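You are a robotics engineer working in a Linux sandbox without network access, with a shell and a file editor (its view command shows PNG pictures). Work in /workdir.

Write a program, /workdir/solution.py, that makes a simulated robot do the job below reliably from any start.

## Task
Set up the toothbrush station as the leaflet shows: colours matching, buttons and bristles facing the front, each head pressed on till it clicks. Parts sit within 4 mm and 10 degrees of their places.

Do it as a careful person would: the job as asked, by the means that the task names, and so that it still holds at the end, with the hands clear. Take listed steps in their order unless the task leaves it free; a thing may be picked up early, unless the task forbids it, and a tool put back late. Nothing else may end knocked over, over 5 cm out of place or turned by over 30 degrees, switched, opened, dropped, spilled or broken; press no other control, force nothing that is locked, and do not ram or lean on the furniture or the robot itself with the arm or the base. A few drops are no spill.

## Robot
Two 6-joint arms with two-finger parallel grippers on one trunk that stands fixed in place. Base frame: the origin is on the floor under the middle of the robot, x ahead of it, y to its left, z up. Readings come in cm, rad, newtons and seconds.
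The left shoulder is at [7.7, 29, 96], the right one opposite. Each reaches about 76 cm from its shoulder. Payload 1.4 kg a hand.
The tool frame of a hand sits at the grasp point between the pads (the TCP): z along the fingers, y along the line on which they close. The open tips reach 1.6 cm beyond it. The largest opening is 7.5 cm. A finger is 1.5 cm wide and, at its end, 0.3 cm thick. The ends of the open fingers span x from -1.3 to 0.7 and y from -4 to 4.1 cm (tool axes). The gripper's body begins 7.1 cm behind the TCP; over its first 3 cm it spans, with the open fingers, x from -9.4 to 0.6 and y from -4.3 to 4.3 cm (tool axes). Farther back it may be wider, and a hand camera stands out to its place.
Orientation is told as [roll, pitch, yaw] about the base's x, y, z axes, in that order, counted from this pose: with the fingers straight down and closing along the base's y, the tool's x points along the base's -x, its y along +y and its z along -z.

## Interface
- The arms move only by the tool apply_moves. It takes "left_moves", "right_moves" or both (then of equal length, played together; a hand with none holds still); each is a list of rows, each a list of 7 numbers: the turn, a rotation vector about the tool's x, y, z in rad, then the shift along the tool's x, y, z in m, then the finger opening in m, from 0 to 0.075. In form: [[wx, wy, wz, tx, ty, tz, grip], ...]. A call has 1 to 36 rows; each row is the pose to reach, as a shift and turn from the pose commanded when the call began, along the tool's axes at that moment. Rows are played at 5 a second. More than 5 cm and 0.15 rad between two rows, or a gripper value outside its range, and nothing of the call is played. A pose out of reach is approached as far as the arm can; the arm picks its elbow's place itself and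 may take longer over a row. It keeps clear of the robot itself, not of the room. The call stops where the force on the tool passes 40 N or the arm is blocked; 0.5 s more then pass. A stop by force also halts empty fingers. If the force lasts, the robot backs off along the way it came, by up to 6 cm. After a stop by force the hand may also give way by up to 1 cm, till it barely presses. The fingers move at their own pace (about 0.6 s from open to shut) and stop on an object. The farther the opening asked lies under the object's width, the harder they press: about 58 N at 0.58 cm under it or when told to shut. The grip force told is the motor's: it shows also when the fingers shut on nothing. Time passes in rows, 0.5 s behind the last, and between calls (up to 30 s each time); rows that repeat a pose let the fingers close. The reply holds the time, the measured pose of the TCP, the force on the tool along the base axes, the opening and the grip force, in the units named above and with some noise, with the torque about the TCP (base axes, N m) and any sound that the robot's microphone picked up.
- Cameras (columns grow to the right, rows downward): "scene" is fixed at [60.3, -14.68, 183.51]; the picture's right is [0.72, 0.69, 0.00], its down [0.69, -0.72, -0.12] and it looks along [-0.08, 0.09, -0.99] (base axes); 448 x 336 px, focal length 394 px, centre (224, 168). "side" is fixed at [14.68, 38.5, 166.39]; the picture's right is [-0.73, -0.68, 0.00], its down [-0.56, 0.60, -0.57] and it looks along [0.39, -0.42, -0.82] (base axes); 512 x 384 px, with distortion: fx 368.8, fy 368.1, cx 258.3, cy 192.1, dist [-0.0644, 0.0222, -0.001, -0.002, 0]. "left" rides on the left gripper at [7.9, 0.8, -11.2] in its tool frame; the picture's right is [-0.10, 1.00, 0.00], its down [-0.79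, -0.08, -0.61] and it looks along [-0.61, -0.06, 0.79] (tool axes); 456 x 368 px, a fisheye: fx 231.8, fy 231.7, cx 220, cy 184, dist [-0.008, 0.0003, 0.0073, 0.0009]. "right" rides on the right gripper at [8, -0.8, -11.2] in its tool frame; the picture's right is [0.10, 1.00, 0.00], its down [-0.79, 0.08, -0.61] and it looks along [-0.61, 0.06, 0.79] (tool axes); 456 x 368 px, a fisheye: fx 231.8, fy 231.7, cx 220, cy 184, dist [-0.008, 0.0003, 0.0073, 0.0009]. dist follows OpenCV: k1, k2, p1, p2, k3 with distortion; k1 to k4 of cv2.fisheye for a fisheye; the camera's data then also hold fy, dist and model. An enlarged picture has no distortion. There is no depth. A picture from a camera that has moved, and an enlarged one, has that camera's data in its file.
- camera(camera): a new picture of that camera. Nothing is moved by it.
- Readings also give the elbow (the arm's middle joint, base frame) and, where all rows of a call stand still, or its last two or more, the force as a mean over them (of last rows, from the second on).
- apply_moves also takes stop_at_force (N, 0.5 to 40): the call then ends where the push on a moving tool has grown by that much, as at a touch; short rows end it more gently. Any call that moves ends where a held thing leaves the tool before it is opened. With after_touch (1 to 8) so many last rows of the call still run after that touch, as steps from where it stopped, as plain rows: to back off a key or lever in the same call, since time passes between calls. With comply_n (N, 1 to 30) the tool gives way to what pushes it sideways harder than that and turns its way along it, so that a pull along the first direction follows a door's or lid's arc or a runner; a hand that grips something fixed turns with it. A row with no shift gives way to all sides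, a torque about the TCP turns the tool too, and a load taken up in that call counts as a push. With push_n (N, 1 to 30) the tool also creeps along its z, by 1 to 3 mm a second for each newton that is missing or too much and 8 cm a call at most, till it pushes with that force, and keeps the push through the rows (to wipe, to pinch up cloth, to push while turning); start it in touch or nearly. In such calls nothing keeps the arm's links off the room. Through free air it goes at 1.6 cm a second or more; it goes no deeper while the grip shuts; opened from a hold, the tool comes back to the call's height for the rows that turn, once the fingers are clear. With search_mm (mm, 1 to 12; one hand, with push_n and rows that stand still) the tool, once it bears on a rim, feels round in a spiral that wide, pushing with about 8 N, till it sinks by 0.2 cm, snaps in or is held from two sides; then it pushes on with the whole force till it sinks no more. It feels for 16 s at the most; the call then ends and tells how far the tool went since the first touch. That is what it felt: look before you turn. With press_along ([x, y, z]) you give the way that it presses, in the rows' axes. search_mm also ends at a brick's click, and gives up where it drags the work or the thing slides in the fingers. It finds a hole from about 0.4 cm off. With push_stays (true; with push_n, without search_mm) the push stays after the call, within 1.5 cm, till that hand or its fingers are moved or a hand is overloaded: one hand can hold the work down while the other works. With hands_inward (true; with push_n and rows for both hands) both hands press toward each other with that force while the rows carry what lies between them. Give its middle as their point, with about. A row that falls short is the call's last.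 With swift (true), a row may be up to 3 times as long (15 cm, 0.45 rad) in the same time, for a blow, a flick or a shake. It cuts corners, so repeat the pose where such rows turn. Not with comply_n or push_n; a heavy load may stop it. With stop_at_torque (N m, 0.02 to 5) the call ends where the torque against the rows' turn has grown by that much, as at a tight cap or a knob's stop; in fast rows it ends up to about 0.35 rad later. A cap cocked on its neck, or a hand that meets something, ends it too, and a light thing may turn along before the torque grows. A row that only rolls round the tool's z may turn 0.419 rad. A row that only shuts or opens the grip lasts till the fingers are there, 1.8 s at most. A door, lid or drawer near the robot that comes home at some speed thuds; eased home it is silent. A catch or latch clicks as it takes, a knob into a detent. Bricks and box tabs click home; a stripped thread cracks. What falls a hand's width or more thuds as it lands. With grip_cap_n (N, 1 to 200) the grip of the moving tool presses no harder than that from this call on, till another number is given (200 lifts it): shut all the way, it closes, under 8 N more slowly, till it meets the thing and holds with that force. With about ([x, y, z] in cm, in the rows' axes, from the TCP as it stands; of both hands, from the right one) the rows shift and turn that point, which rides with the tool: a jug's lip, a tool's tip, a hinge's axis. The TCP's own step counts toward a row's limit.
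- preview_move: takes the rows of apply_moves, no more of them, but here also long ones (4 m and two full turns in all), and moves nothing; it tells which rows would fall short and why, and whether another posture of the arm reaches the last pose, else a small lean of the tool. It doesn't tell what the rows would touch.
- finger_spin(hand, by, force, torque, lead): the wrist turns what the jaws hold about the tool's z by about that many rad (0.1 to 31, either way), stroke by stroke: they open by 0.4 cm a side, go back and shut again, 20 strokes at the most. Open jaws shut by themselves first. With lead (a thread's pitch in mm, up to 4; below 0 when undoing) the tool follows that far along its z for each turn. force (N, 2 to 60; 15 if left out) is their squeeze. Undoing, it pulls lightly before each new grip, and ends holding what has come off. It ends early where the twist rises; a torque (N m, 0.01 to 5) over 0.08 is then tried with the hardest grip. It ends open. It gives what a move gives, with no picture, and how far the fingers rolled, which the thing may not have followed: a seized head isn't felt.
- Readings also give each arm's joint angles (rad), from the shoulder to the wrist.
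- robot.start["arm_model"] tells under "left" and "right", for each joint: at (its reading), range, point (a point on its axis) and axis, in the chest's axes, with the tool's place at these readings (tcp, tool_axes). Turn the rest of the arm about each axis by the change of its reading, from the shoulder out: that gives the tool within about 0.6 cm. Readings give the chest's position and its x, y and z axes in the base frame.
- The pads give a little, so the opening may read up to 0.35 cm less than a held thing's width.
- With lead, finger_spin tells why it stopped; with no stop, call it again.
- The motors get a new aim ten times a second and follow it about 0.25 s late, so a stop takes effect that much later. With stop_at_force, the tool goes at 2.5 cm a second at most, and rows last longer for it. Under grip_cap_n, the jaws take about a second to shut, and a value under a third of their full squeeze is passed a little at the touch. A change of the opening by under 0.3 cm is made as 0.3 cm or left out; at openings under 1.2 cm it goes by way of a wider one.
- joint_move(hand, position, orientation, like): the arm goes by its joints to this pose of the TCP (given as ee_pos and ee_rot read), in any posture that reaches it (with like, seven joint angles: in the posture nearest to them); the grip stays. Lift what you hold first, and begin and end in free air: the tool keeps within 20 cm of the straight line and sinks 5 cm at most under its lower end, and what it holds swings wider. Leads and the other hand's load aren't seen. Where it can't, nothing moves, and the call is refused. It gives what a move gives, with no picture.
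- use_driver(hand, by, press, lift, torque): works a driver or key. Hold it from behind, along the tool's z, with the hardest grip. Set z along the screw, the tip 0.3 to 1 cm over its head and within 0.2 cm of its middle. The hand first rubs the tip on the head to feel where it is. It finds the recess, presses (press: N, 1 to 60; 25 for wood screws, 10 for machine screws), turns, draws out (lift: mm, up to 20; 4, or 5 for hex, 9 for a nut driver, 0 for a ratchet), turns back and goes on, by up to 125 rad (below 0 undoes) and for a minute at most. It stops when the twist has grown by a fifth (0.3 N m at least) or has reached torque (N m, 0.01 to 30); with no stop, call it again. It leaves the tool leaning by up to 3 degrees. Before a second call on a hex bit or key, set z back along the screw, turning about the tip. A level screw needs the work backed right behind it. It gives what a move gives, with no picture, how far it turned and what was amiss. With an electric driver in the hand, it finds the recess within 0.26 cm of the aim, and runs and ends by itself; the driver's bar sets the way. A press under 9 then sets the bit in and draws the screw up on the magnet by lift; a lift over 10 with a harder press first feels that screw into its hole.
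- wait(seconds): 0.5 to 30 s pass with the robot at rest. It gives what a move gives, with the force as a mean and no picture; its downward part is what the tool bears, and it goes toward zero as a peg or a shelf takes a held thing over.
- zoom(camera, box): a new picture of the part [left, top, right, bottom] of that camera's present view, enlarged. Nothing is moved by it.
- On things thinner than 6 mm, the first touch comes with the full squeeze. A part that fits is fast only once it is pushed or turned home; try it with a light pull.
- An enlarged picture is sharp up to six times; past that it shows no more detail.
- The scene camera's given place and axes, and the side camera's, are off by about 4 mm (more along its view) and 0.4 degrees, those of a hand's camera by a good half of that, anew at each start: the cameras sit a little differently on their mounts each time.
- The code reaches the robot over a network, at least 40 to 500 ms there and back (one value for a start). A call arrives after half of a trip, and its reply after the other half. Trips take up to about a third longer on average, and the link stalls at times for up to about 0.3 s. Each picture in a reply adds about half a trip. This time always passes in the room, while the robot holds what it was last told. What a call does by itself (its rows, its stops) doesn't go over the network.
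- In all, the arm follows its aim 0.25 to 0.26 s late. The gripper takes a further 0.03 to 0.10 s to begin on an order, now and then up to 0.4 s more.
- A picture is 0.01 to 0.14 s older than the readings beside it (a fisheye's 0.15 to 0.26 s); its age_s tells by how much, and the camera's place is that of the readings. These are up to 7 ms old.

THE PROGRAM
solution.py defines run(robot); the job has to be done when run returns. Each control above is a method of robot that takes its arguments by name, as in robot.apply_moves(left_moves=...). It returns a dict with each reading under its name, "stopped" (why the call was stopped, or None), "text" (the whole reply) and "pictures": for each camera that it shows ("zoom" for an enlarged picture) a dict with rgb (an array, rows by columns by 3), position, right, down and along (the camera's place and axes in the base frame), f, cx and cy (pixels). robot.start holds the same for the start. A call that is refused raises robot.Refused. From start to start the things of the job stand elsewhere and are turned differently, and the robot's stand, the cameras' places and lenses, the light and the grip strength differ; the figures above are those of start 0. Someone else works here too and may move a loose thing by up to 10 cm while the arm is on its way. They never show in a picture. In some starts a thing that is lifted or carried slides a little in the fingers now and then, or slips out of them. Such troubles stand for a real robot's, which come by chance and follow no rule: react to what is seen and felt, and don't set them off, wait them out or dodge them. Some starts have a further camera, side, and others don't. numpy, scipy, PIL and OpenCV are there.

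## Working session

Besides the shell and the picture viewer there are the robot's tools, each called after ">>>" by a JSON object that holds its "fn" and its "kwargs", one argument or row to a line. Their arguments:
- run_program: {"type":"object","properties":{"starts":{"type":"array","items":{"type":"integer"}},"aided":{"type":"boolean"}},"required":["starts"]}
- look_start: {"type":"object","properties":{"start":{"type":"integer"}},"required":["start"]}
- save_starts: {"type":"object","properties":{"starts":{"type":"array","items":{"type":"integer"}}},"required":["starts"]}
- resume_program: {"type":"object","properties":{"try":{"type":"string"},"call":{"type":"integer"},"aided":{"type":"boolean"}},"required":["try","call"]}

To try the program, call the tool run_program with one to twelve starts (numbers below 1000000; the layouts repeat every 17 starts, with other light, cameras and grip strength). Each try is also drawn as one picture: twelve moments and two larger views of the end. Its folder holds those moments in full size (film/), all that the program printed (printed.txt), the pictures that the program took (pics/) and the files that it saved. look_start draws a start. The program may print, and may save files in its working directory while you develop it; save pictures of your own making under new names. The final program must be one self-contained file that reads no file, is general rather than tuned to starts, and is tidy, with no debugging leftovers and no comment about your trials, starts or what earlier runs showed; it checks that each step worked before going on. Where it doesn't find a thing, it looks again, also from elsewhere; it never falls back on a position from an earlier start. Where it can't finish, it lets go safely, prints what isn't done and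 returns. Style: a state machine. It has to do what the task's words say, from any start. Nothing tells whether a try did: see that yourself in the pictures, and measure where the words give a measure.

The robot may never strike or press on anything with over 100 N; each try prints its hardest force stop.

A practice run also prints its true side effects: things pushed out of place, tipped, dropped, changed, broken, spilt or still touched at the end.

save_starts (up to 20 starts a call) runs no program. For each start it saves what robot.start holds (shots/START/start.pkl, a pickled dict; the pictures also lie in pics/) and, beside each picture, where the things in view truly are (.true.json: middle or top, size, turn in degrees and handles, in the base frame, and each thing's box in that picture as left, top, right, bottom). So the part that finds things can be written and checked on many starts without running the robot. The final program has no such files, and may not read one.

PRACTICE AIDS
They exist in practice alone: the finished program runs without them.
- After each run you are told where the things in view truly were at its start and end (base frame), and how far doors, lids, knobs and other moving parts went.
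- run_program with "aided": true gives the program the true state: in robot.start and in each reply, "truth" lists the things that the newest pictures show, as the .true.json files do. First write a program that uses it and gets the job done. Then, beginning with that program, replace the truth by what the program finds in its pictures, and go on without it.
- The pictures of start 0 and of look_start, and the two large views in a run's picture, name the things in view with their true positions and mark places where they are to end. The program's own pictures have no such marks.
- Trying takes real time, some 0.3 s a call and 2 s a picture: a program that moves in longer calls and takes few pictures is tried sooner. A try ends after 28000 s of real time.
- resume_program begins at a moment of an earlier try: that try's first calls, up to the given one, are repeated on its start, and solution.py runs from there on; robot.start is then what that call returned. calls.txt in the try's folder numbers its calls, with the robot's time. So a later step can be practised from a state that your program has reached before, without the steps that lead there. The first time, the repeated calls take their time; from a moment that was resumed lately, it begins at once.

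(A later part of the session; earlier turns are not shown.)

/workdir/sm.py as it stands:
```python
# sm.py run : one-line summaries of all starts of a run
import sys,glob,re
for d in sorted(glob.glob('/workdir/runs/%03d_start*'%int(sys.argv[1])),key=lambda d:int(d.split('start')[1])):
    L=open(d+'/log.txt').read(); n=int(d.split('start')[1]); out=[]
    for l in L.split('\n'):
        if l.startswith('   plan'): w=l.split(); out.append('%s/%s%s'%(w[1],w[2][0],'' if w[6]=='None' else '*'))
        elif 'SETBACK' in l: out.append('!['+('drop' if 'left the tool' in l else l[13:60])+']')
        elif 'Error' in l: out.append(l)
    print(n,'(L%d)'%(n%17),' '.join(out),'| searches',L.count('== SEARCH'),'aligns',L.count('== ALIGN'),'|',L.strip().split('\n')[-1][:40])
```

```bash
cd /workdir && cp -r src tmp/src_028 && python3 sm.py 28 | cut -c1-420; n=$(grep -n "SETBACK" runs/028_start77/log.txt | head -1 | cut -d: -f1); sed -n "$((n-42)),$((n+22))p" runs/028_start77/log.txt | grep -v "^      off" | sed -E 's/ [a-zA-Z-]+:[0-9.]+\/[0-9]+\/[0-9]+//g' | cut -c1-190
```

```text
67 (L16) pH/l tH/l yH/l ring-t/r ring-y/r ring-p/r head-t/l head-p/r head-y/r timer/r beaker/r pH/l | searches 11 aligns 11 | real 1021.4327976703644 cpu 137.26677823
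68 (L0) pH/l* pH/l tH/l* tH/l yH/l ![drop] yH/l* yH/r ring-t/r ring-y/r ring-p/r head-t/r head-p/r head-y/r ![the right arm did not get where it was sent] ![the right arm did not get where it was sent] | searches 37 aligns 12 | real 1489.5395803451538 cpu 267.31864113
69 (L1) pH/l tH/l yH/l ring-t/l ring-y/l ring-p/l head-t/l head-p/l head-y/r timer/r beaker/r* beaker/r | searches 12 aligns 12 | real 920.8400897979736 cpu 121.567677054
70 (L2) pH/l* pH/l tH/l* tH/l yH/l ring-t/l ring-y/l ring-p/l head-t/l head-p/l head-y/r ![there is no clear path for the right arm] head-y/l timer/r* ![the timer is not where it was] timer/r* timer/l beaker/r | searches 15 aligns 12 | real 1014.6249134540558 cpu 147.16691177
71 (L3) pH/l tH/l yH/l ring-t/l ring-y/l ring-p/l head-t/l head-p/l head-y/l timer/r beaker/l | searches 11 aligns 12 | real 887.6813671588898 cpu 121.507396327
72 (L4) pH/l* pH/l tH/l* tH/l yH/l* yH/r ring-t/r ring-y/r ring-p/r head-t/r head-p/r head-y/r timer/r* ![the timer is not where it was] timer/r* timer/r beaker/r | searches 16 aligns 11 | real 1011.7117660045624 cpu 148.97271559
73 (L5) pH/l tH/l yH/l ring-t/l ring-y/l ring-y/r ring-p/l head-t/l head-y/l head-p/l timer/r beaker/r | searches 12 aligns 14 | real 908.1938574314117 cpu 123.430407053
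74 (L6) pH/l tH/l yH/l ring-t/l ring-y/l ring-y/r ring-p/l head-t/l head-y/r head-p/r timer/r beaker/r* beaker/r ![the right arm did not get where it was sent] | searches 13 aligns 19 | real 1070.690134525299 cpu 143.517356253
75 (L7) pH/l tH/l yH/l ring-t/r ring-y/r ring-p/r head-t/r head-p/r head-y/r timer/r ![the timer is not where it was] timer/r ![drop] timer/r beaker/r* beaker/r | searches 18 aligns 15 | real 1014.2967240810394 cpu 142.88404009
76 (L8) pH/l* pH/l tH/l* tH/l yH/l* ![drop] yH/l* yH/l ring-t/l ring-t/l ring-y/r ring-p/r head-p/r head-t/r ![the right arm did not get where it was sent] ![the right arm did not get where it was sent] ![the right arm did not get where it was sent] ![the right arm did not get where it was sent] ![the right arm did not get where it was sent] ![the right arm did not get where it was sent] ![the right arm did not get w
77 (L9) pH/l tH/l yH/l ring-t/r ring-y/r ring-p/r ring-p/l head-t/l ![stopped in row 2 (left hand): the arm was block] ![stopped in row 2 (left hand): the arm was block] ![stopped in row 2 (left hand): the arm was block] ![stopped in row 2 (left hand): the arm was block] ![stopped in row 2 (left hand): the arm was block] ![stopped in row 2 (left hand): the arm was block] ![stopped in row 1 (left hand): the arm was bl
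78 (L10) pH/l ![drop] pH/l tH/l yH/l ring-t/l ring-y/r ring-p/r head-t/r head-p/r head-y/r timer/r beaker/r | searches 13 aligns 11 | real 986.9508631229401 cpu 131.620001299
  #452 t704 r n1 d0.00 g0.00 {'seconds': 0.7} [ 39.09   2.43 106.44] F [-0.4 -0.1 -0.8] op 3.33 0.1   
v113 #453 l f524 hand 0.08 0.08 *tH:1.00/2/34 *head-t:0.86/2/56 head-t d[-0.5  0.2 -0.5] T[1 0 1] yaw 0/-21 tilt 0/1 tH d[-0. -0.  0.] T[ 0 -1  1] yaw -0/-1 tilt 0/0
v114 #454 r f989 hand 0.02 0.01 *tH:0.91/1/33 *head-t:0.73/3/104 head-t d[ 0.6 -0.8 -0.3] T[ 2 -1  1] yaw 0/-21 tilt 0/1 tH d[-0. -0.  0.] T[ 0 -1  1] yaw -0/-1 tilt 0/0
   misfit [0.16 2.86 0.37] [ 1.58 -0.02 28.6 ] doubt 0.27  True
== INSERT #454 head-t cpu96 real691
  #455 t707 l n2 d0.11 g0.00  [46.64  9.98 97.39] F [ 0.5  0.2 -0.5] op 1.24 58.1   
  #456 t708 l n2 d0.60 g0.00  [46.67  9.94 97.14] F [1.8 0.  1.4] op 1.24 58.3   
  #457 t709 l n2 d0.68 g0.00  [46.71 10.   96.99] F [ 0.7  0.5 -0.6] op 1.24 58.0   
  #458 t710 l n2 d0.41 g0.00  [46.72  9.98 96.86] F [-0.5  0.3  0.8] op 1.24 58.2   
  #459 t711 l n2 d0.19 g0.00  [46.65  9.95 96.65] F [0.5 0.4 0.9] op 1.24 57.7   
  #460 t712 l n2 d0.21 g0.00  [46.72  9.94 96.49] F [0.6 0.4 1.9] op 1.24 57.7   
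  #461 t713 l n2 d0.20 g0.00  [46.64  9.99 96.25] F [-0.5  0.   1.7] op 1.24 58.0   
  #462 t714 l n2 d0.29 g0.00  [46.71  9.92 96.16] F [0.3 0.2 0.8] op 1.24 57.6   
  #463 t715 l n2 d0.30 g0.00  [46.85  9.79 96.07] F [-0.6  0.2  1.8] op 1.24 58.0   
   misfit [0.33 1.43 0.94] [ 2.47 -2.18 14.35] doubt 0.56  True
== PRESS #463 head-t cpu96 real699
  #464 t716 l n2 d1.84 g0.00  [46.54 10.11 95.92] F [0.  0.7 3. ] op 1.24 58.0   
  #465 t717 l n2 d1.39 g0.00  [46.26 10.24 95.24] F [0.9 0.7 6.1] op 1.24 57.6   
  #466 t718 l n2 d1.97 g0.00  [46.32 10.1  94.81] F [ 0.5 -0.1 11.1] op 1.24 58.1   
  #467 t719 l n2 d2.45 g0.00  [46.25 10.25 94.13] F [-0.1 -1.3 14.1] op 1.24 58.6   
  #468 t720 l n2 d1.43 g0.00  [46.15 10.16 93.45] F [-1.4 -0.5 19.3] op 1.24 58.3   
  #469 t721 l n2 d1.46 g0.00  [46.33 10.08 93.2 ] F [-2.7  0.4 23.8] op 1.24 58.1   
  #470 t722 l n2 d1.87 g0.00  [46.31 10.06 93.1 ] F [-3.9 -0.1 26.9] op 1.24 57.7   
  #471 t723 l n2 d0.95 g0.00  [46.22 10.16 93.1 ] F [-1.3 -1.1 24.9] op 1.24 58.2   
  #472 t724 l n2 d0.97 g0.00  [46.86  9.69 94.45] F [-1.6  0.6  6.9] op 1.24 58.2 STOP stopped in row 2 (left hand): the arm was blocked; the commanded pose is no {'stops so far': 1} 
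!!!! SETBACK stopped in row 2 (left hand): the arm was blocked; the commanded pose is now the measured one
== RECOVER #472 head-t cpu96 real709
  #473 t726 l n4 d0.00 g0.00  [46.91  9.6  94.51] F [-0.4  1.4  7.6] op 1.24 57.6  {'stops so far': 1} 
  #474 t728 l n9 d4.54 g0.00  [46.07 10.06 97.11] F [-0.1 -0.5 -2.7] op 1.24 58.1  {'stops so far': 1} 
  #475 t730 r n4 d0.00 g3.29  [ 39.12   2.44 106.43] F [ 0.1 -0.3  0.2] op 3.33 0.0  {'stops so far': 1} 
== CARRY #475 head-t cpu96 real713
  #476 t731 l n3 d0.92 g0.00  [46.37 10.27 97.33] F [ 1.1  0.  -1.2] op 1.24 58.7  {'stops so far': 1} 
  #477 t732 r n3 d0.61 g3.29  [ 39.33   2.19 106.58] F [ 1.5  1.3 -1.1] op 3.33 0.1  {'stops so far': 1} 
== ALIGN #477 head-t cpu96 real715
  #478 t733 r n1 d0.00 g0.00 {'seconds': 0.7} [ 39.33   2.19 106.59] F [-0.2  1.4  0. ] op 3.33 0.1  {'stops so far': 1} 
v115 #479 l f544 hand 0.07 0.09 *tH:0.47/5/38 *head-t:0.94/1/53 head-t d[-0.2  0.4 -0.8] T[2 0 1] yaw 1/-21 tilt 2/3 tH d[-0.  0.  0.] T[  6  -7 -25] yaw -0/0 tilt 0/3
v116 #480 r f1006 hand 0.11 0.20 *tH:0.11/1/27 *head-t:0.70/3/112 head-t d[ 0.5 -0.6  0.1] T[ 2 -1  1] yaw 1/-21 tilt 3/3 tH d[-0. -0.  0.] T[  6  -7 -25] yaw -0/0 tilt 0/3
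  #481 t737 l n5 d0.33 g0.00  [46.5  10.12 97.41] F [ 2.5 -1.1 -0.8] op 1.24 58.1  {'stops so far': 1} 
  #482 t738 r n1 d0.00 g0.00 {'seconds': 0.7} [ 39.38   2.14 106.61] F [0.3 1.1 0.3] op 3.33 0.0  {'stops so far': 1} 
v117 #483 l f539 hand 0.07 0.11 *tH:0.25/2/32 *head-t:0.94/1/54 head-t d[-0.5 -0.  -0.4] T[ 2 -1  1] yaw 0/-22 tilt 1/1 tH d[-0.  0.  0.] T[  2  -3 -26] yaw -0/-1 tilt 0/1
v118 #484 r f1006 hand 0.08 0.16 *tH:0.26/1/27 *head-t:0.71/2/113 head-t d[ 0.2 -0.3 -0. ] T[ 2 -1  1] yaw 0/-22 tilt 1/1 tH d[-0.  0.  0.] T[  2  -3 -26] yaw -0/-1 tilt 0/1
   misfit [0.18 2.66 1.01] [-1.16  1.39 26.61] doubt 0.36  True
== INSERT #484 head-t cpu99 real725
  #485 t741 l n2 d0.08 g0.00  [46.51 10.14 97.41] F [-0.2  0.7 -2. ] op 1.24 57.5  {'stops so far': 1} 
  #486 t742 l n2 d0.50 g0.00  [46.51 10.04 97.25] F [-0.3 -0.9 -0.1] op 1.24 58.3  {'stops so far': 1} 
  #487 t743 l n2 d0.31 g0.00  [46.59 10.01 96.93] F [-0.7  0.7 -0.6] op 1.24 57.8  {'stops so far': 1} 
```

```bash
cd /workdir && ls && wc -l src/*.py && cat src/pa_task.py
```

```text
a1.py
a1b.py
a2.py
a3.py
a4.py
a5.py
a6.py
a7.py
a8.py
al.py
build.py
c1.py
c2.py
c3.py
cov.py
cr.py
dev.py
dstat.py
dstat2.py
e.py
e_cal.py
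e_zoom.py
ed.py
f1.py
fq.py
g1.py
g2.py
g3.py
g4.py
h1.py
h2.py
h3.py
h4.py
h5.py
k1.py
k2.py
k3.py
kin.py
lg.sh
lib.py
mem.py
mkexp.py
mont.py
offline.py
pics
pl1.py
pl2.py
pl3.py
pl4.py
pl5.py
pl6.py
pl7.py
pl8.py
r1.py
rect.py
replay.py
runs
seq.py
shots
slid.py
slides.py
sm.py
solution.py
src
start0
sv.py
sv2.py
sv3.py
t1.py
t2.py
t3.py
t4.py
tmp
v0.py
x1.py
x2.py
x3.py
x4.py
x5.py
xdrop.py
xlib.py
z1.py
   179 src/p1_math.py
   307 src/p2_shapes.py
   176 src/p3_picture.py
   215 src/p4_arm.py
   357 src/p5_world.py
   344 src/p6_plan.py
   200 src/p7_rig.py
   294 src/p8_scout.py
   152 src/p9_skills.py
   379 src/pa_task.py
  2603 total

# ---------------------------------------------------------------------- task

HOVER = 1.3
RETRY_OFFSETS = [(0, 0, 0), (0, 0, 0), (0.15, 0, 0), (-0.15, 0, 0), (0, 0.15, 0), (0, -0.15, 0)]
MOST_TRIES, MOST_SEARCHES, MOST_SETBACKS = 10, 14, 40


class State(enum.Enum):
    SURVEY = enum.auto()
    CHOOSE = enum.auto()
    SEARCH = enum.auto()
    PLAN = enum.auto()
    FETCH = enum.auto()
    STAGE = enum.auto()
    CARRY = enum.auto()
    ALIGN = enum.auto()
    INSERT = enum.auto()
    PRESS = enum.auto()
    RELEASE = enum.auto()
    REVIEW = enum.auto()
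    RECOVER = enum.auto()
    FINISH = enum.auto()
    END = enum.auto()


class Job:
    """A part and its seat, a point in the axes of its base. The part is free of the base from the
    height clear above the seat, and is guided by it below the height mouth."""

    def __init__(self, name, kind, colour, base, seat, clear, mouth):
        self.part = Body(name, kind, PART_SHAPES[kind](colour), colour)
        self.name, self.kind, self.base, self.seat = name, kind, base, seat
        self.clear, self.mouth = clear, mouth
        self.turn_cost = np.where((YAWS == 0) | (kind not in FACED), 0,
                                  6 + 0.05 * abs(YAWS) if kind == "handle" else np.inf)
        self.tries = self.searches = self.snags = 0
        self.checked, self.last_seen = True, None


def leaflet_steps(socket_colours):
    """The jobs in the leaflet's order: handles, rings, heads, timer, beaker."""
    def in_station(name, kind, colour, hole):
        return Job(name, kind, colour, "station", hole - WELL_DEPTH * EZ, WELL_DEPTH + 0.1, WELL_DEPTH + 0.1)

    def on_handle(kind, own_colour, colour, seat, mouth):
        return Job("%s for the %s handle" % (kind, colour), kind, own_colour, colour + " handle", seat * EZ,
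                   SHAFT_TIP - seat, mouth - seat)
    return [[in_station(c + " handle", "handle", c, hole) for c, hole in zip(socket_colours, SOCKETS)],
            [on_handle("ring", c, c, SHOULDER, COLLAR_TOP) for c in socket_colours],
            [on_handle("head", "pale", c, COLLAR_TOP, SHAFT_TIP) for c in socket_colours],
            [in_station("timer", "timer", "purple", WELLS["timer"])],
            [in_station("beaker", "beaker", "blue", WELLS["beaker"])]]


class Task(Worker):
    """The state machine. Each state is a method that returns the next state; a setback in any
    of them leads to RECOVER."""

    def __init__(self, robot):
        super().__init__(robot)
        self.steps, self.jobs, self.reviewed = [], [], False
        self.job = self.arm = self.grasp = self.stopover = None
        self.yaw, self.cameras, self.misses, self.setbacks = 0, [], 0, 0

    def run(self):
        state = State.SURVEY
        while state is not State.END:
            try:
                state = getattr(self, state.name.lower())()
            except Setback as setback:
                print("Setback:", setback)
                self.setbacks += 1
                state = State.RECOVER if self.setbacks < MOST_SETBACKS + 3 else State.END
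        left = [job.name for job in self.jobs if not self.done(job)
                or (job.kind in FACED and abs(self.present_yaw(job)) > 10)] if self.jobs else ["everything"]
        print("Not done: " + ", ".join(left) if left else "The station is set up.")

    # ---- how things stand

    def goal(self, job, yaw=0.0):
        return Pose(self.world.pose(job.base).out(job.seat), self.world.pose("station").R @ yawed(yaw))

    def goal_costs(self, job):
        if job.base not in self.world.bodies:
            return []
        return self.planner.goal_costs(job.part, self.goal(job), job.turn_cost, job.clear + HOVER)

    def found(self, job):
        return job.name in self.world.bodies and job.part.sure

    def present_yaw(self, job):
        return heading(self.goal(job).R.T @ self.world.pose(job.name).R[:, 0])

    def misfit(self, job):
        """How far (cm) a part's foot is beside and above its seat, and its tilt (degrees)."""
        miss = self.goal(job).inverse() @ self.world.pose(job.name)
        return norm(miss.p[:2]), miss.p[2], angle_between(miss.axis, EZ)

    def seated(self, job):
        if not self.found(job) or job.part.parent != job.base:
            return False
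        beside, above, tilt = self.misfit(job)
        return beside < 0.45 and abs(above) < 0.28 and tilt < 7

    def yaws(self, job):
        """The turns from the front of a handle and of the head that is clicked on it and turns with it."""
        heads = [other for other in self.jobs if other.kind == "head" and other.base == job.name]
        yaws = np.array([self.present_yaw(each) for each in [job] + list(filter(self.seated, heads))])
        return yaws[abs(yaws - yaws[0]) < 20]

    def done(self, job):
        if job.kind != "handle" or not self.seated(job):
            return self.seated(job)
        return abs(self.yaws(job)).max() < 6 or abs(self.yaws(job).mean()) < 2.5

    def engaged(self, job):
        """Whether a part is in its socket or on its shaft."""
        beside, above, tilt = self.misfit(job)
        return beside < 0.35 and above < job.mouth - 0.4 and tilt < 12

    def lose(self, job):
        job.last_seen = self.world.middle(job.name)
        self.world.forget(job.name)

    # ---- finding

    def survey(self):
        if not self.find_station():
            return State.FINISH
        self.go_round(ROUND)
        self.map_table()
        self.steps = leaflet_steps(self.world.bodies["station"].colour)
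        self.jobs = sum(self.steps, [])
        for job in sorted(self.jobs, key=lambda job: -WIDTH[job.kind]):
            self.spot(job.part)
        return State.CHOOSE

    def choose(self):
        """What is in a hand comes first, then what is not found, then a look at earlier steps."""
        due = self.due()
        for self.arm in self.arms.values():
            load = self.planner.load(self.arm)
            if load:
                self.job = next(job for job in self.jobs if job.part is load)
                return State.CARRY if self.job in due and self.grips(self.arm, load) else State.STAGE
        lacking = [job for job in self.jobs if not (self.found(job) and self.plausible(job.part))]
        if lacking:
            self.job = min(lacking, key=lambda job: job.name not in self.world.bodies)
            return State.SEARCH
        for job in self.jobs:
            job.last_seen = self.world.middle(job.name)
            job.checked &= bool(due) or self.reviewed
        self.reviewed = not due
        self.job = next((job for job in self.jobs if not job.checked), None)
        return State.REVIEW if self.job else State.PLAN if due else State.FINISH

    def due(self):
        """The open jobs of the first step that is not done."""
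        for step in self.steps:
            if not all(self.done(job) for job in step):
                return [job for job in step if not self.done(job) and job.base in self.world.bodies]
        return []

    def search(self):
        """Makes sure of a part. If it is not where it seemed, looks at its seat and round about."""
        job, world = self.job, self.world
        if job.name in world.bodies:
            if self.examine(job.name):
                job.searches, job.checked = 0, True
                return State.CHOOSE
            self.dismiss(job)
        job.searches += 1
        if job.searches > MOST_SEARCHES:
            return State.FINISH
        phase, was_seen = job.searches % 4, job.last_seen is not None
        if phase == 1 and was_seen and job.base in world.bodies and norm(job.last_seen - self.goal(job).p) < 14:
            job.part.sure = False
            world.put(job.part, job.base, world.pose(job.base).inverse() @ self.goal(job), RATTLE)
            return State.SEARCH
        if phase % 2 == 0 or not self.album:
            if was_seen and phase:
                self.go_about(job.last_seen, 0.03 * job.searches)
            else:
                self.go_round(ROUND + OUTSKIRTS, 0.01 * job.searches)
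        self.spot(job.part, on_fixtures=job.searches > 4 and phase > 1)
        return State.CHOOSE

    def dismiss(self, job):
        """Gives up the place where a part seemed to be."""
        self.mirages.setdefault(job.name, []).append(self.world.pose(job.name) @ Pose(job.part.middle))
        self.world.forget(job.name)

    def review(self):
        """Looks once more at a part that is in place."""
        self.examine(self.job.name)
        self.job.checked = True
        return State.CHOOSE

    # ---- moving a part

    def plan(self):
        """Chooses the next move: straight to a seat, by way of the table, or of a part in the way."""
        due = sorted(self.due(), key=self.rank)
        moves = ((job, self.planner.transfer(job.part, self.goal_costs(job), self.free_spots())) for job in due)
        chosen = next(((job, move) for job, move in moves if move), None) or self.way_out(due[0])
        if chosen:
            self.job, (self.arm, self.grasp, self.stopover) = chosen
            self.job.tries += 1
        if any(job.tries > MOST_TRIES or job.snags > MOST_TRIES for job in self.jobs):
            return State.FINISH
        return State.FETCH if chosen else State.CHOOSE

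    def rank(self, job):
        """What was begun comes first, then what is nearest, so that no part passes over its like."""
        x, y, _ = self.world.pose("board").into(self.world.middle(job.name))
        return job.tries == 0, abs(y) if job.kind == "handle" else x

    def way_out(self, job):
        """For a job with no move: by turns looks at its part again, clears the way, and seeks it elsewhere."""
        job.snags += 1
        if job.snags % 4 == 0:
            self.dismiss(job)
        job.part.sure = job.snags % 4 > 1
        return self.clearing_move(job) if job.snags % 4 == 3 else None

    def clearing_move(self, job):
        """The nearest loose part's job, and a move that takes that part out of the way."""
        place, spots = self.world.middle(job.name), self.free_spots()
        loose = [other for other in self.jobs if other is not job and other.base == "station" and not self.done(other)]
        for other in sorted(loose, key=lambda other: norm(self.world.middle(other.name) - place)):
            if norm(self.world.middle(other.name) - place) < 20:
                move = self.planner.transfer(other.part, self.goal_costs(other), spots[norm(spots - place) > 22], True)
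                if move:
                    return other, move
        return None

    def fetch(self):
        """Takes a part. One that is in place already and needs only a push or a small turn stays there."""
        job, arm = self.job, self.arm
        self.album, self.mirages, self.misses, self.sounds = [], {}, 0, ""
        in_place = (self.stopover is None and job.part.parent == job.base and self.engaged(job)
                    and abs(self.present_yaw(job)) < 20)
        self.take(arm, job.part, self.grasp)
        if in_place:
            self.yaw, self.cameras = self.wanted_yaw(job), [arm]
            self.glide(arm, self.holding(job.part, self.goal(job, self.yaw), self.misfit(job)[1] + 0.1), 0.4)
            return State.INSERT
        self.glide(arm, arm.hand().shifted(LIFT * EZ), 0.7)
        self.see(arm, [job.name], 2.0)
        if not self.grips(arm, job.part):
            raise Setback("the %s has slipped" % job.name)
        return State.CARRY if self.stopover is None else State.STAGE

    def wanted_yaw(self, job):
        """The turn at which to leave a part: if a head is askew on its handle, they share the error."""
        yaws = self.yaws(job)
        return yaws[0] - yaws.mean() if job.kind in FACED else yaws[0]

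    def stage(self):
        job, stopover, self.stopover = self.job, self.stopover, None
        if stopover is None:
            self.grasp = job.part.local.inverse()
            stopover = self.planner.resting_place(self.arm, job.part, self.goal_costs(job), self.free_spots())
        if stopover is None:
            raise Setback("there is no place for the %s" % job.name)
        self.put_down(self.arm, job.part, stopover, self.grasp)
        return State.CHOOSE

    def carry(self):
        """Brings the part above its seat, and the other hand's camera to watch."""
        job, arm = self.job, self.arm
        costs = job.turn_cost + self.planner.stance_cost(
            arm, job.part, self.holding(job.part, self.goal(job, YAWS)), job.clear + HOVER)
        if self.misses >= len(RETRY_OFFSETS) or not np.isfinite(costs).any():
            return State.STAGE
        self.yaw = YAWS[costs.argmin()] + self.wanted_yaw(job) * (job.kind in FACED)
        self.travel(arm, arm.joints_for(self.holding(job.part, self.goal(job, self.yaw), job.clear + HOVER)))
        watched = self.watch(arm, self.goal(job).p + (job.clear + 0.5) * EZ, [job.name, job.base])
        self.cameras = [arm] + [self.planner.other(arm)] * watched
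        return State.ALIGN

    def sight(self):
        """Measures the part and its base with the cameras at hand. Returns the part's matches."""
        job, world = self.job, self.world
        points = np.vstack([star(self.goal(job).p + job.mouth * EZ, 3), world.pose(job.name).out(job.part.skin)])
        return [self.see(arm, [job.name, job.base], 0.5, points)[0] for arm in self.cameras]

    def align(self):
        """Brings the part over its seat as the cameras see it. A handle whose button does not show
        goes in as it is held, and is turned later."""
        job, arm = self.job, self.arm
        for _ in range(4):
            before = self.holding(job.part, self.goal(job, self.yaw), job.clear + HOVER - 0.3)
            facing, matches = self.present_yaw(job), self.sight()
            spun = wrapped(self.present_yaw(job) - facing)
            if job.kind == "handle" and abs(spun) > 10 and (self.misses > 1 or self.world.vague(job.part)):
                self.yaw += spun
            after = self.holding(job.part, self.goal(job, self.yaw), job.clear + HOVER - 0.3)
            if not self.grips(arm, job.part) or job.base not in self.world.bodies:
                raise Setback("the %s has slipped" % job.name)
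            if norm(before.to(after)[3:]) > 0.25 or norm(before.to(after)[:3]) > 2.5:
                self.misses += 1
                return State.CARRY
            steady = norm(before.to(after)[:3]) < 0.15 and norm(arm.hand().to(after)[:3]) < 0.4
            if steady and any(match.ok for match in matches):
                return State.INSERT
            self.glide(arm, after, 0.5)
        self.misses += 1
        return State.INSERT if any(match.ok for match in matches) else State.CARRY

    def insert(self):
        job, arm = self.job, self.arm
        seat = self.goal(job, self.yaw).shifted(RETRY_OFFSETS[self.misses % len(RETRY_OFFSETS)])
        if not self.engaged(job):
            if job.clear > job.mouth:
                self.glide(arm, self.holding(job.part, seat, job.mouth + 1.0), 0.4)
            self.aim_down(arm, job.part, seat, job.mouth)
        height = self.lower(arm, job.part, seat, job.mouth, -0.1)
        if job.kind == "head" and height < job.mouth - 0.4:
            return State.PRESS
        if height < 0.5:
            return State.RELEASE
        self.misses += 1
        self.glide(arm, self.holding(job.part, seat, job.clear + HOVER), 0.4)
        self.unsettle(job.base)
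        return State.ALIGN if self.misses < len(RETRY_OFFSETS) else State.STAGE

    def unsettle(self, base):
        """A handle that was touched may have moved in its socket."""
        for job in self.jobs:
            if job.name == base:
                job.checked = False
                self.world.loosen(base, spread([0.06, 0.06, 0], [0.2, 0.2, 1.5]))

    def press(self):
        self.push_home(self.arm, self.job.part, self.goal(self.job))
        return State.RELEASE

    def release(self):
        """Lets the part go on its seat, and looks how it sits. A head that has not clicked sits higher."""
        job, part = self.job, self.job.part
        proud = job.kind == "head" and not self.clicked()
        rest = self.goal(job, self.present_yaw(job)).shifted(0.7 * proud * EZ)
        play = 0.08 if job.base == "station" else 0.03
        self.let_go(self.arm, part, job.base, rest, spread([play, play, 0.06 + 0.3 * proud], [0.5, 0.5, 2.5]))
        self.unsettle(job.base)
        part.sure = any(match.ok for match in self.sight()) and part.sure
        return State.CHOOSE

    # ---- ending

    def recover(self):
        """Sees what the hands still hold, and takes them clear."""
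        self.stopover = None
        for arm in self.arms.values():
            self.stay(arm, 4)
            load = self.planner.load(arm)
            if load and arm.opening < 0.3:
                self.lose(next(job for job in self.jobs if job.part is load))
            if "station" in self.world.bodies:
                self.withdraw(arm)
            if arm.opening < 0.3:
                self.set_grip(arm, 2.0)
        return State.FINISH if self.setbacks >= MOST_SETBACKS else State.CHOOSE if self.jobs else State.SURVEY

    def finish(self):
        """Puts down what is still held, and takes the hands away."""
        for arm in self.arms.values():
            load = self.planner.load(arm)
            place = load and self.planner.resting_place(arm, load, [], self.free_spots())
            if place:
                self.put_down(arm, load, place, load.local.inverse())
            self.park(arm)
        return State.END


def run(robot):
    Task(robot).run()
```

```bash
cd /workdir && cat src/p9_skills.py
```

```text
# ------------------------------------------------------------------ handling

GRIP_FORCE = {"handle": 35, "ring": 12, "head": 200, "timer": 20, "beaker": 20}
PRESS_FORCE = 34
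STEP = 0.2


class Worker(Scout):
    """Takes parts, fits them and lets them go."""

    def __init__(self, robot):
        super().__init__(robot)
        self.doubted = set()

    def take(self, arm, body, grasp):
        """Shuts the fingers on a part. grasp is the hand's pose in the part's axes."""
        def hand(back=0.0):
            return self.world.pose(body.name).spun_like(lying.R) @ grasp @ Pose(-back * EZ)
        lying = self.world.pose(body.name)
        planned = hand()
        opening = self.planner.opening(arm, body, planned)
        self.park(self.planner.other(arm))
        self.travel(arm, arm.joints_for(hand(BACK_OFF)), opening)
        self.confirm(arm, body)
        change = planned.to(hand())
        if norm(change[:3]) > 1.2 or norm(change[3:]) > 0.25:
            raise Setback("the %s has shifted" % body.name)
        self.glide(arm, hand(BACK_OFF - 1))
        self.glide(arm, hand(), stop_at_force=18)
        self.see(arm, [body.name], 1.5, seek=False)
        self.settle(arm, hand(), 0.08, 3)
        self.set_grip(arm, 0.0, GRIP_FORCE[body.kind])
        if not self.grips(arm, body):
            body.sure = False
            self.set_grip(arm, opening)
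            raise self.obstruction(arm, arm.q, "the fingers did not shut on the %s" % body.name)
        self.attach(arm, body)

    def confirm(self, arm, body):
        """Checks that a part is still there. If it did not show from here before and was there
        all the same, it need not show now."""
        match, = self.see(arm, [body.name], 1.5)
        if body.name in self.doubted:
            self.doubted.discard(body.name)
        elif not match.ok:
            body.sure = False
            self.doubted.add(body.name)
            raise Setback("the %s is not where it was" % body.name)

    @staticmethod
    def grips(arm, body):
        return -0.7 < arm.opening - WIDTH[body.kind] < 0.3

    def attach(self, arm, body):
        """The fingers have shut on a part: it rides with the hand, centred between them."""
        world = self.world
        world.hand_over(body.name, arm.side)
        body.sure = True
        world.loosen(body.name, spread([0.05, 0.3, 0.05], [2, 1.0, 2]) + spread(0, [0, 0, 3], body.local.R))
        ends = np.array([-1, 1]) * max(body.middle[2], 1.5)

        def model():
            points = body.local.out(body.middle + along(ends, EZ))
            A = np.zeros((2, len(world.cov)))
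            A[:, world.slots[body.name]] = [lever(points.mean(0), point)[1] for point in points]
            return points[:, 1], A
        world.update(model, np.eye(2) / 0.03 ** 2, np.zeros(2))

    @staticmethod
    def holding(body, pose, height=0.0):
        """The hand's pose that has a held part this high above a pose."""
        return pose.shifted(height * EZ) @ body.local.inverse()

    def offset(self, body, pose):
        return self.world.pose(body.name).p - pose.p

    def watch(self, arm, point, names):
        """Has the other hand's camera look at a point across this hand's line of sight."""
        sight = unit(square_to(point - self.world.eye(arm).p, EZ))
        return self.view(self.planner.other(arm), star(point, 0.7), 17,
                         lambda way: 2 * (way @ sight) ** 2 + 4 * (way[:, 2] + 0.55) ** 2, names)

    def nudge(self, arm, hand, **how):
        self.play(arm, np.tile(arm.joints_for(hand), (2, 1)), **how)

    def aim_down(self, arm, body, seat, mouth):
        """Brings a held part to just above the mouth over its seat. It comes from above each
        time, since the joints' friction is then the same and can be made up for."""
        for attempt in range(5):
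            if attempt:
                self.nudge(arm, self.holding(body, seat, mouth + 5 * STEP), free=False)
            for height in mouth + STEP * np.arange(4, 0, -1):
                self.nudge(arm, self.holding(body, seat, height))
            if norm(self.offset(body, seat)[:2]) < 0.08 + 0.02 * attempt:
                break

    def lower(self, arm, body, seat, mouth, last):
        """Lowers a held part until it bears on something or is at the height last above its seat,
        and steers it till it is past the mouth. Returns the height that it has come to."""
        height = reached = self.offset(body, seat)[2]
        while height > last and reached - height < 0.4:
            guided = reached < mouth - 0.3
            height = max(height - STEP * (1.5 if guided else 1), last)
            self.nudge(arm, self.holding(body, seat, height), free=False)
            reached = self.offset(body, seat)[2]
            if not guided and reached - height < STEP:
                arm.bias += 0.4 * (arm.joints_for(self.holding(body, seat, reached)) - arm.q)
        return reached

    def push(self, arm, body, seat, force):
        """Bears straight down on a held part with this force, and keeps it over its seat."""
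        there = self.holding(body, seat, self.offset(body, seat)[2])
        arm.bias += 0.5 * (arm.joints_for(there) - arm.q)
        arm.bear(body.local.p, force * EZ)
        self.nudge(arm, there, free=False)

    def push_home(self, arm, body, seat):
        """Pushes a held part down ever harder till it clicks, then eases off."""
        unloaded, force = arm.bias.copy(), 0.0
        for _ in range(24):
            if self.clicked() or arm.force[2] > PRESS_FORCE or self.offset(body, seat)[2] < -1.5:
                break
            force = min(force + (4 if force < 20 else 2.5), arm.force[2] + 8)
            self.push(arm, body, seat, force)
        for left in (0.75, 0.5, 0.25, 0, 0):
            arm.bias = unloaded + min(2 * left + 0.5, 1) * (arm.bias - unloaded)
            self.push(arm, body, seat, left * force)

    def clicked(self):
        return "snap" in self.sounds or "click" in self.sounds

    def let_go(self, arm, body, parent, pose, cov):
        """Opens the fingers, where the part will come to rest at this pose, and backs away."""
        self.nudge(arm, arm.hand(), free=False)
        self.set_grip(arm, WIDTH[body.kind] + SPARE)
        self.world.put(body, parent, self.world.pose(parent).inverse() @ pose, cov)
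        self.glide(arm, arm.hand() @ Pose(-BACK_OFF * EZ))

    def put_down(self, arm, body, stage, grasp):
        """Puts a held part down at a free pose on the table or the board, chosen for this grasp."""
        hand = stage @ grasp
        self.park(self.planner.other(arm))
        self.travel(arm, arm.joints_for(self.holding(body, stage.spun_like(hand.R @ body.local.R), LIFT)))
        self.see(arm, [body.name], 4.0)
        stage = stage.spun_like(hand.R @ body.local.R)
        self.glide(arm, self.holding(body, stage, 0.9), 0.6)
        self.lower(arm, body, stage, 0.0, -0.5)
        rest = stage.shifted(square_to(self.offset(body, stage), EZ))
        rolls = spread(0, [0, 0, 20 * (stage.axis[2] < 0.5)], stage.R)
        self.let_go(arm, body, "table", rest, spread([0.4, 0.4, 0.05], [1, 1, 3]) + rolls)
        body.sure = False
```

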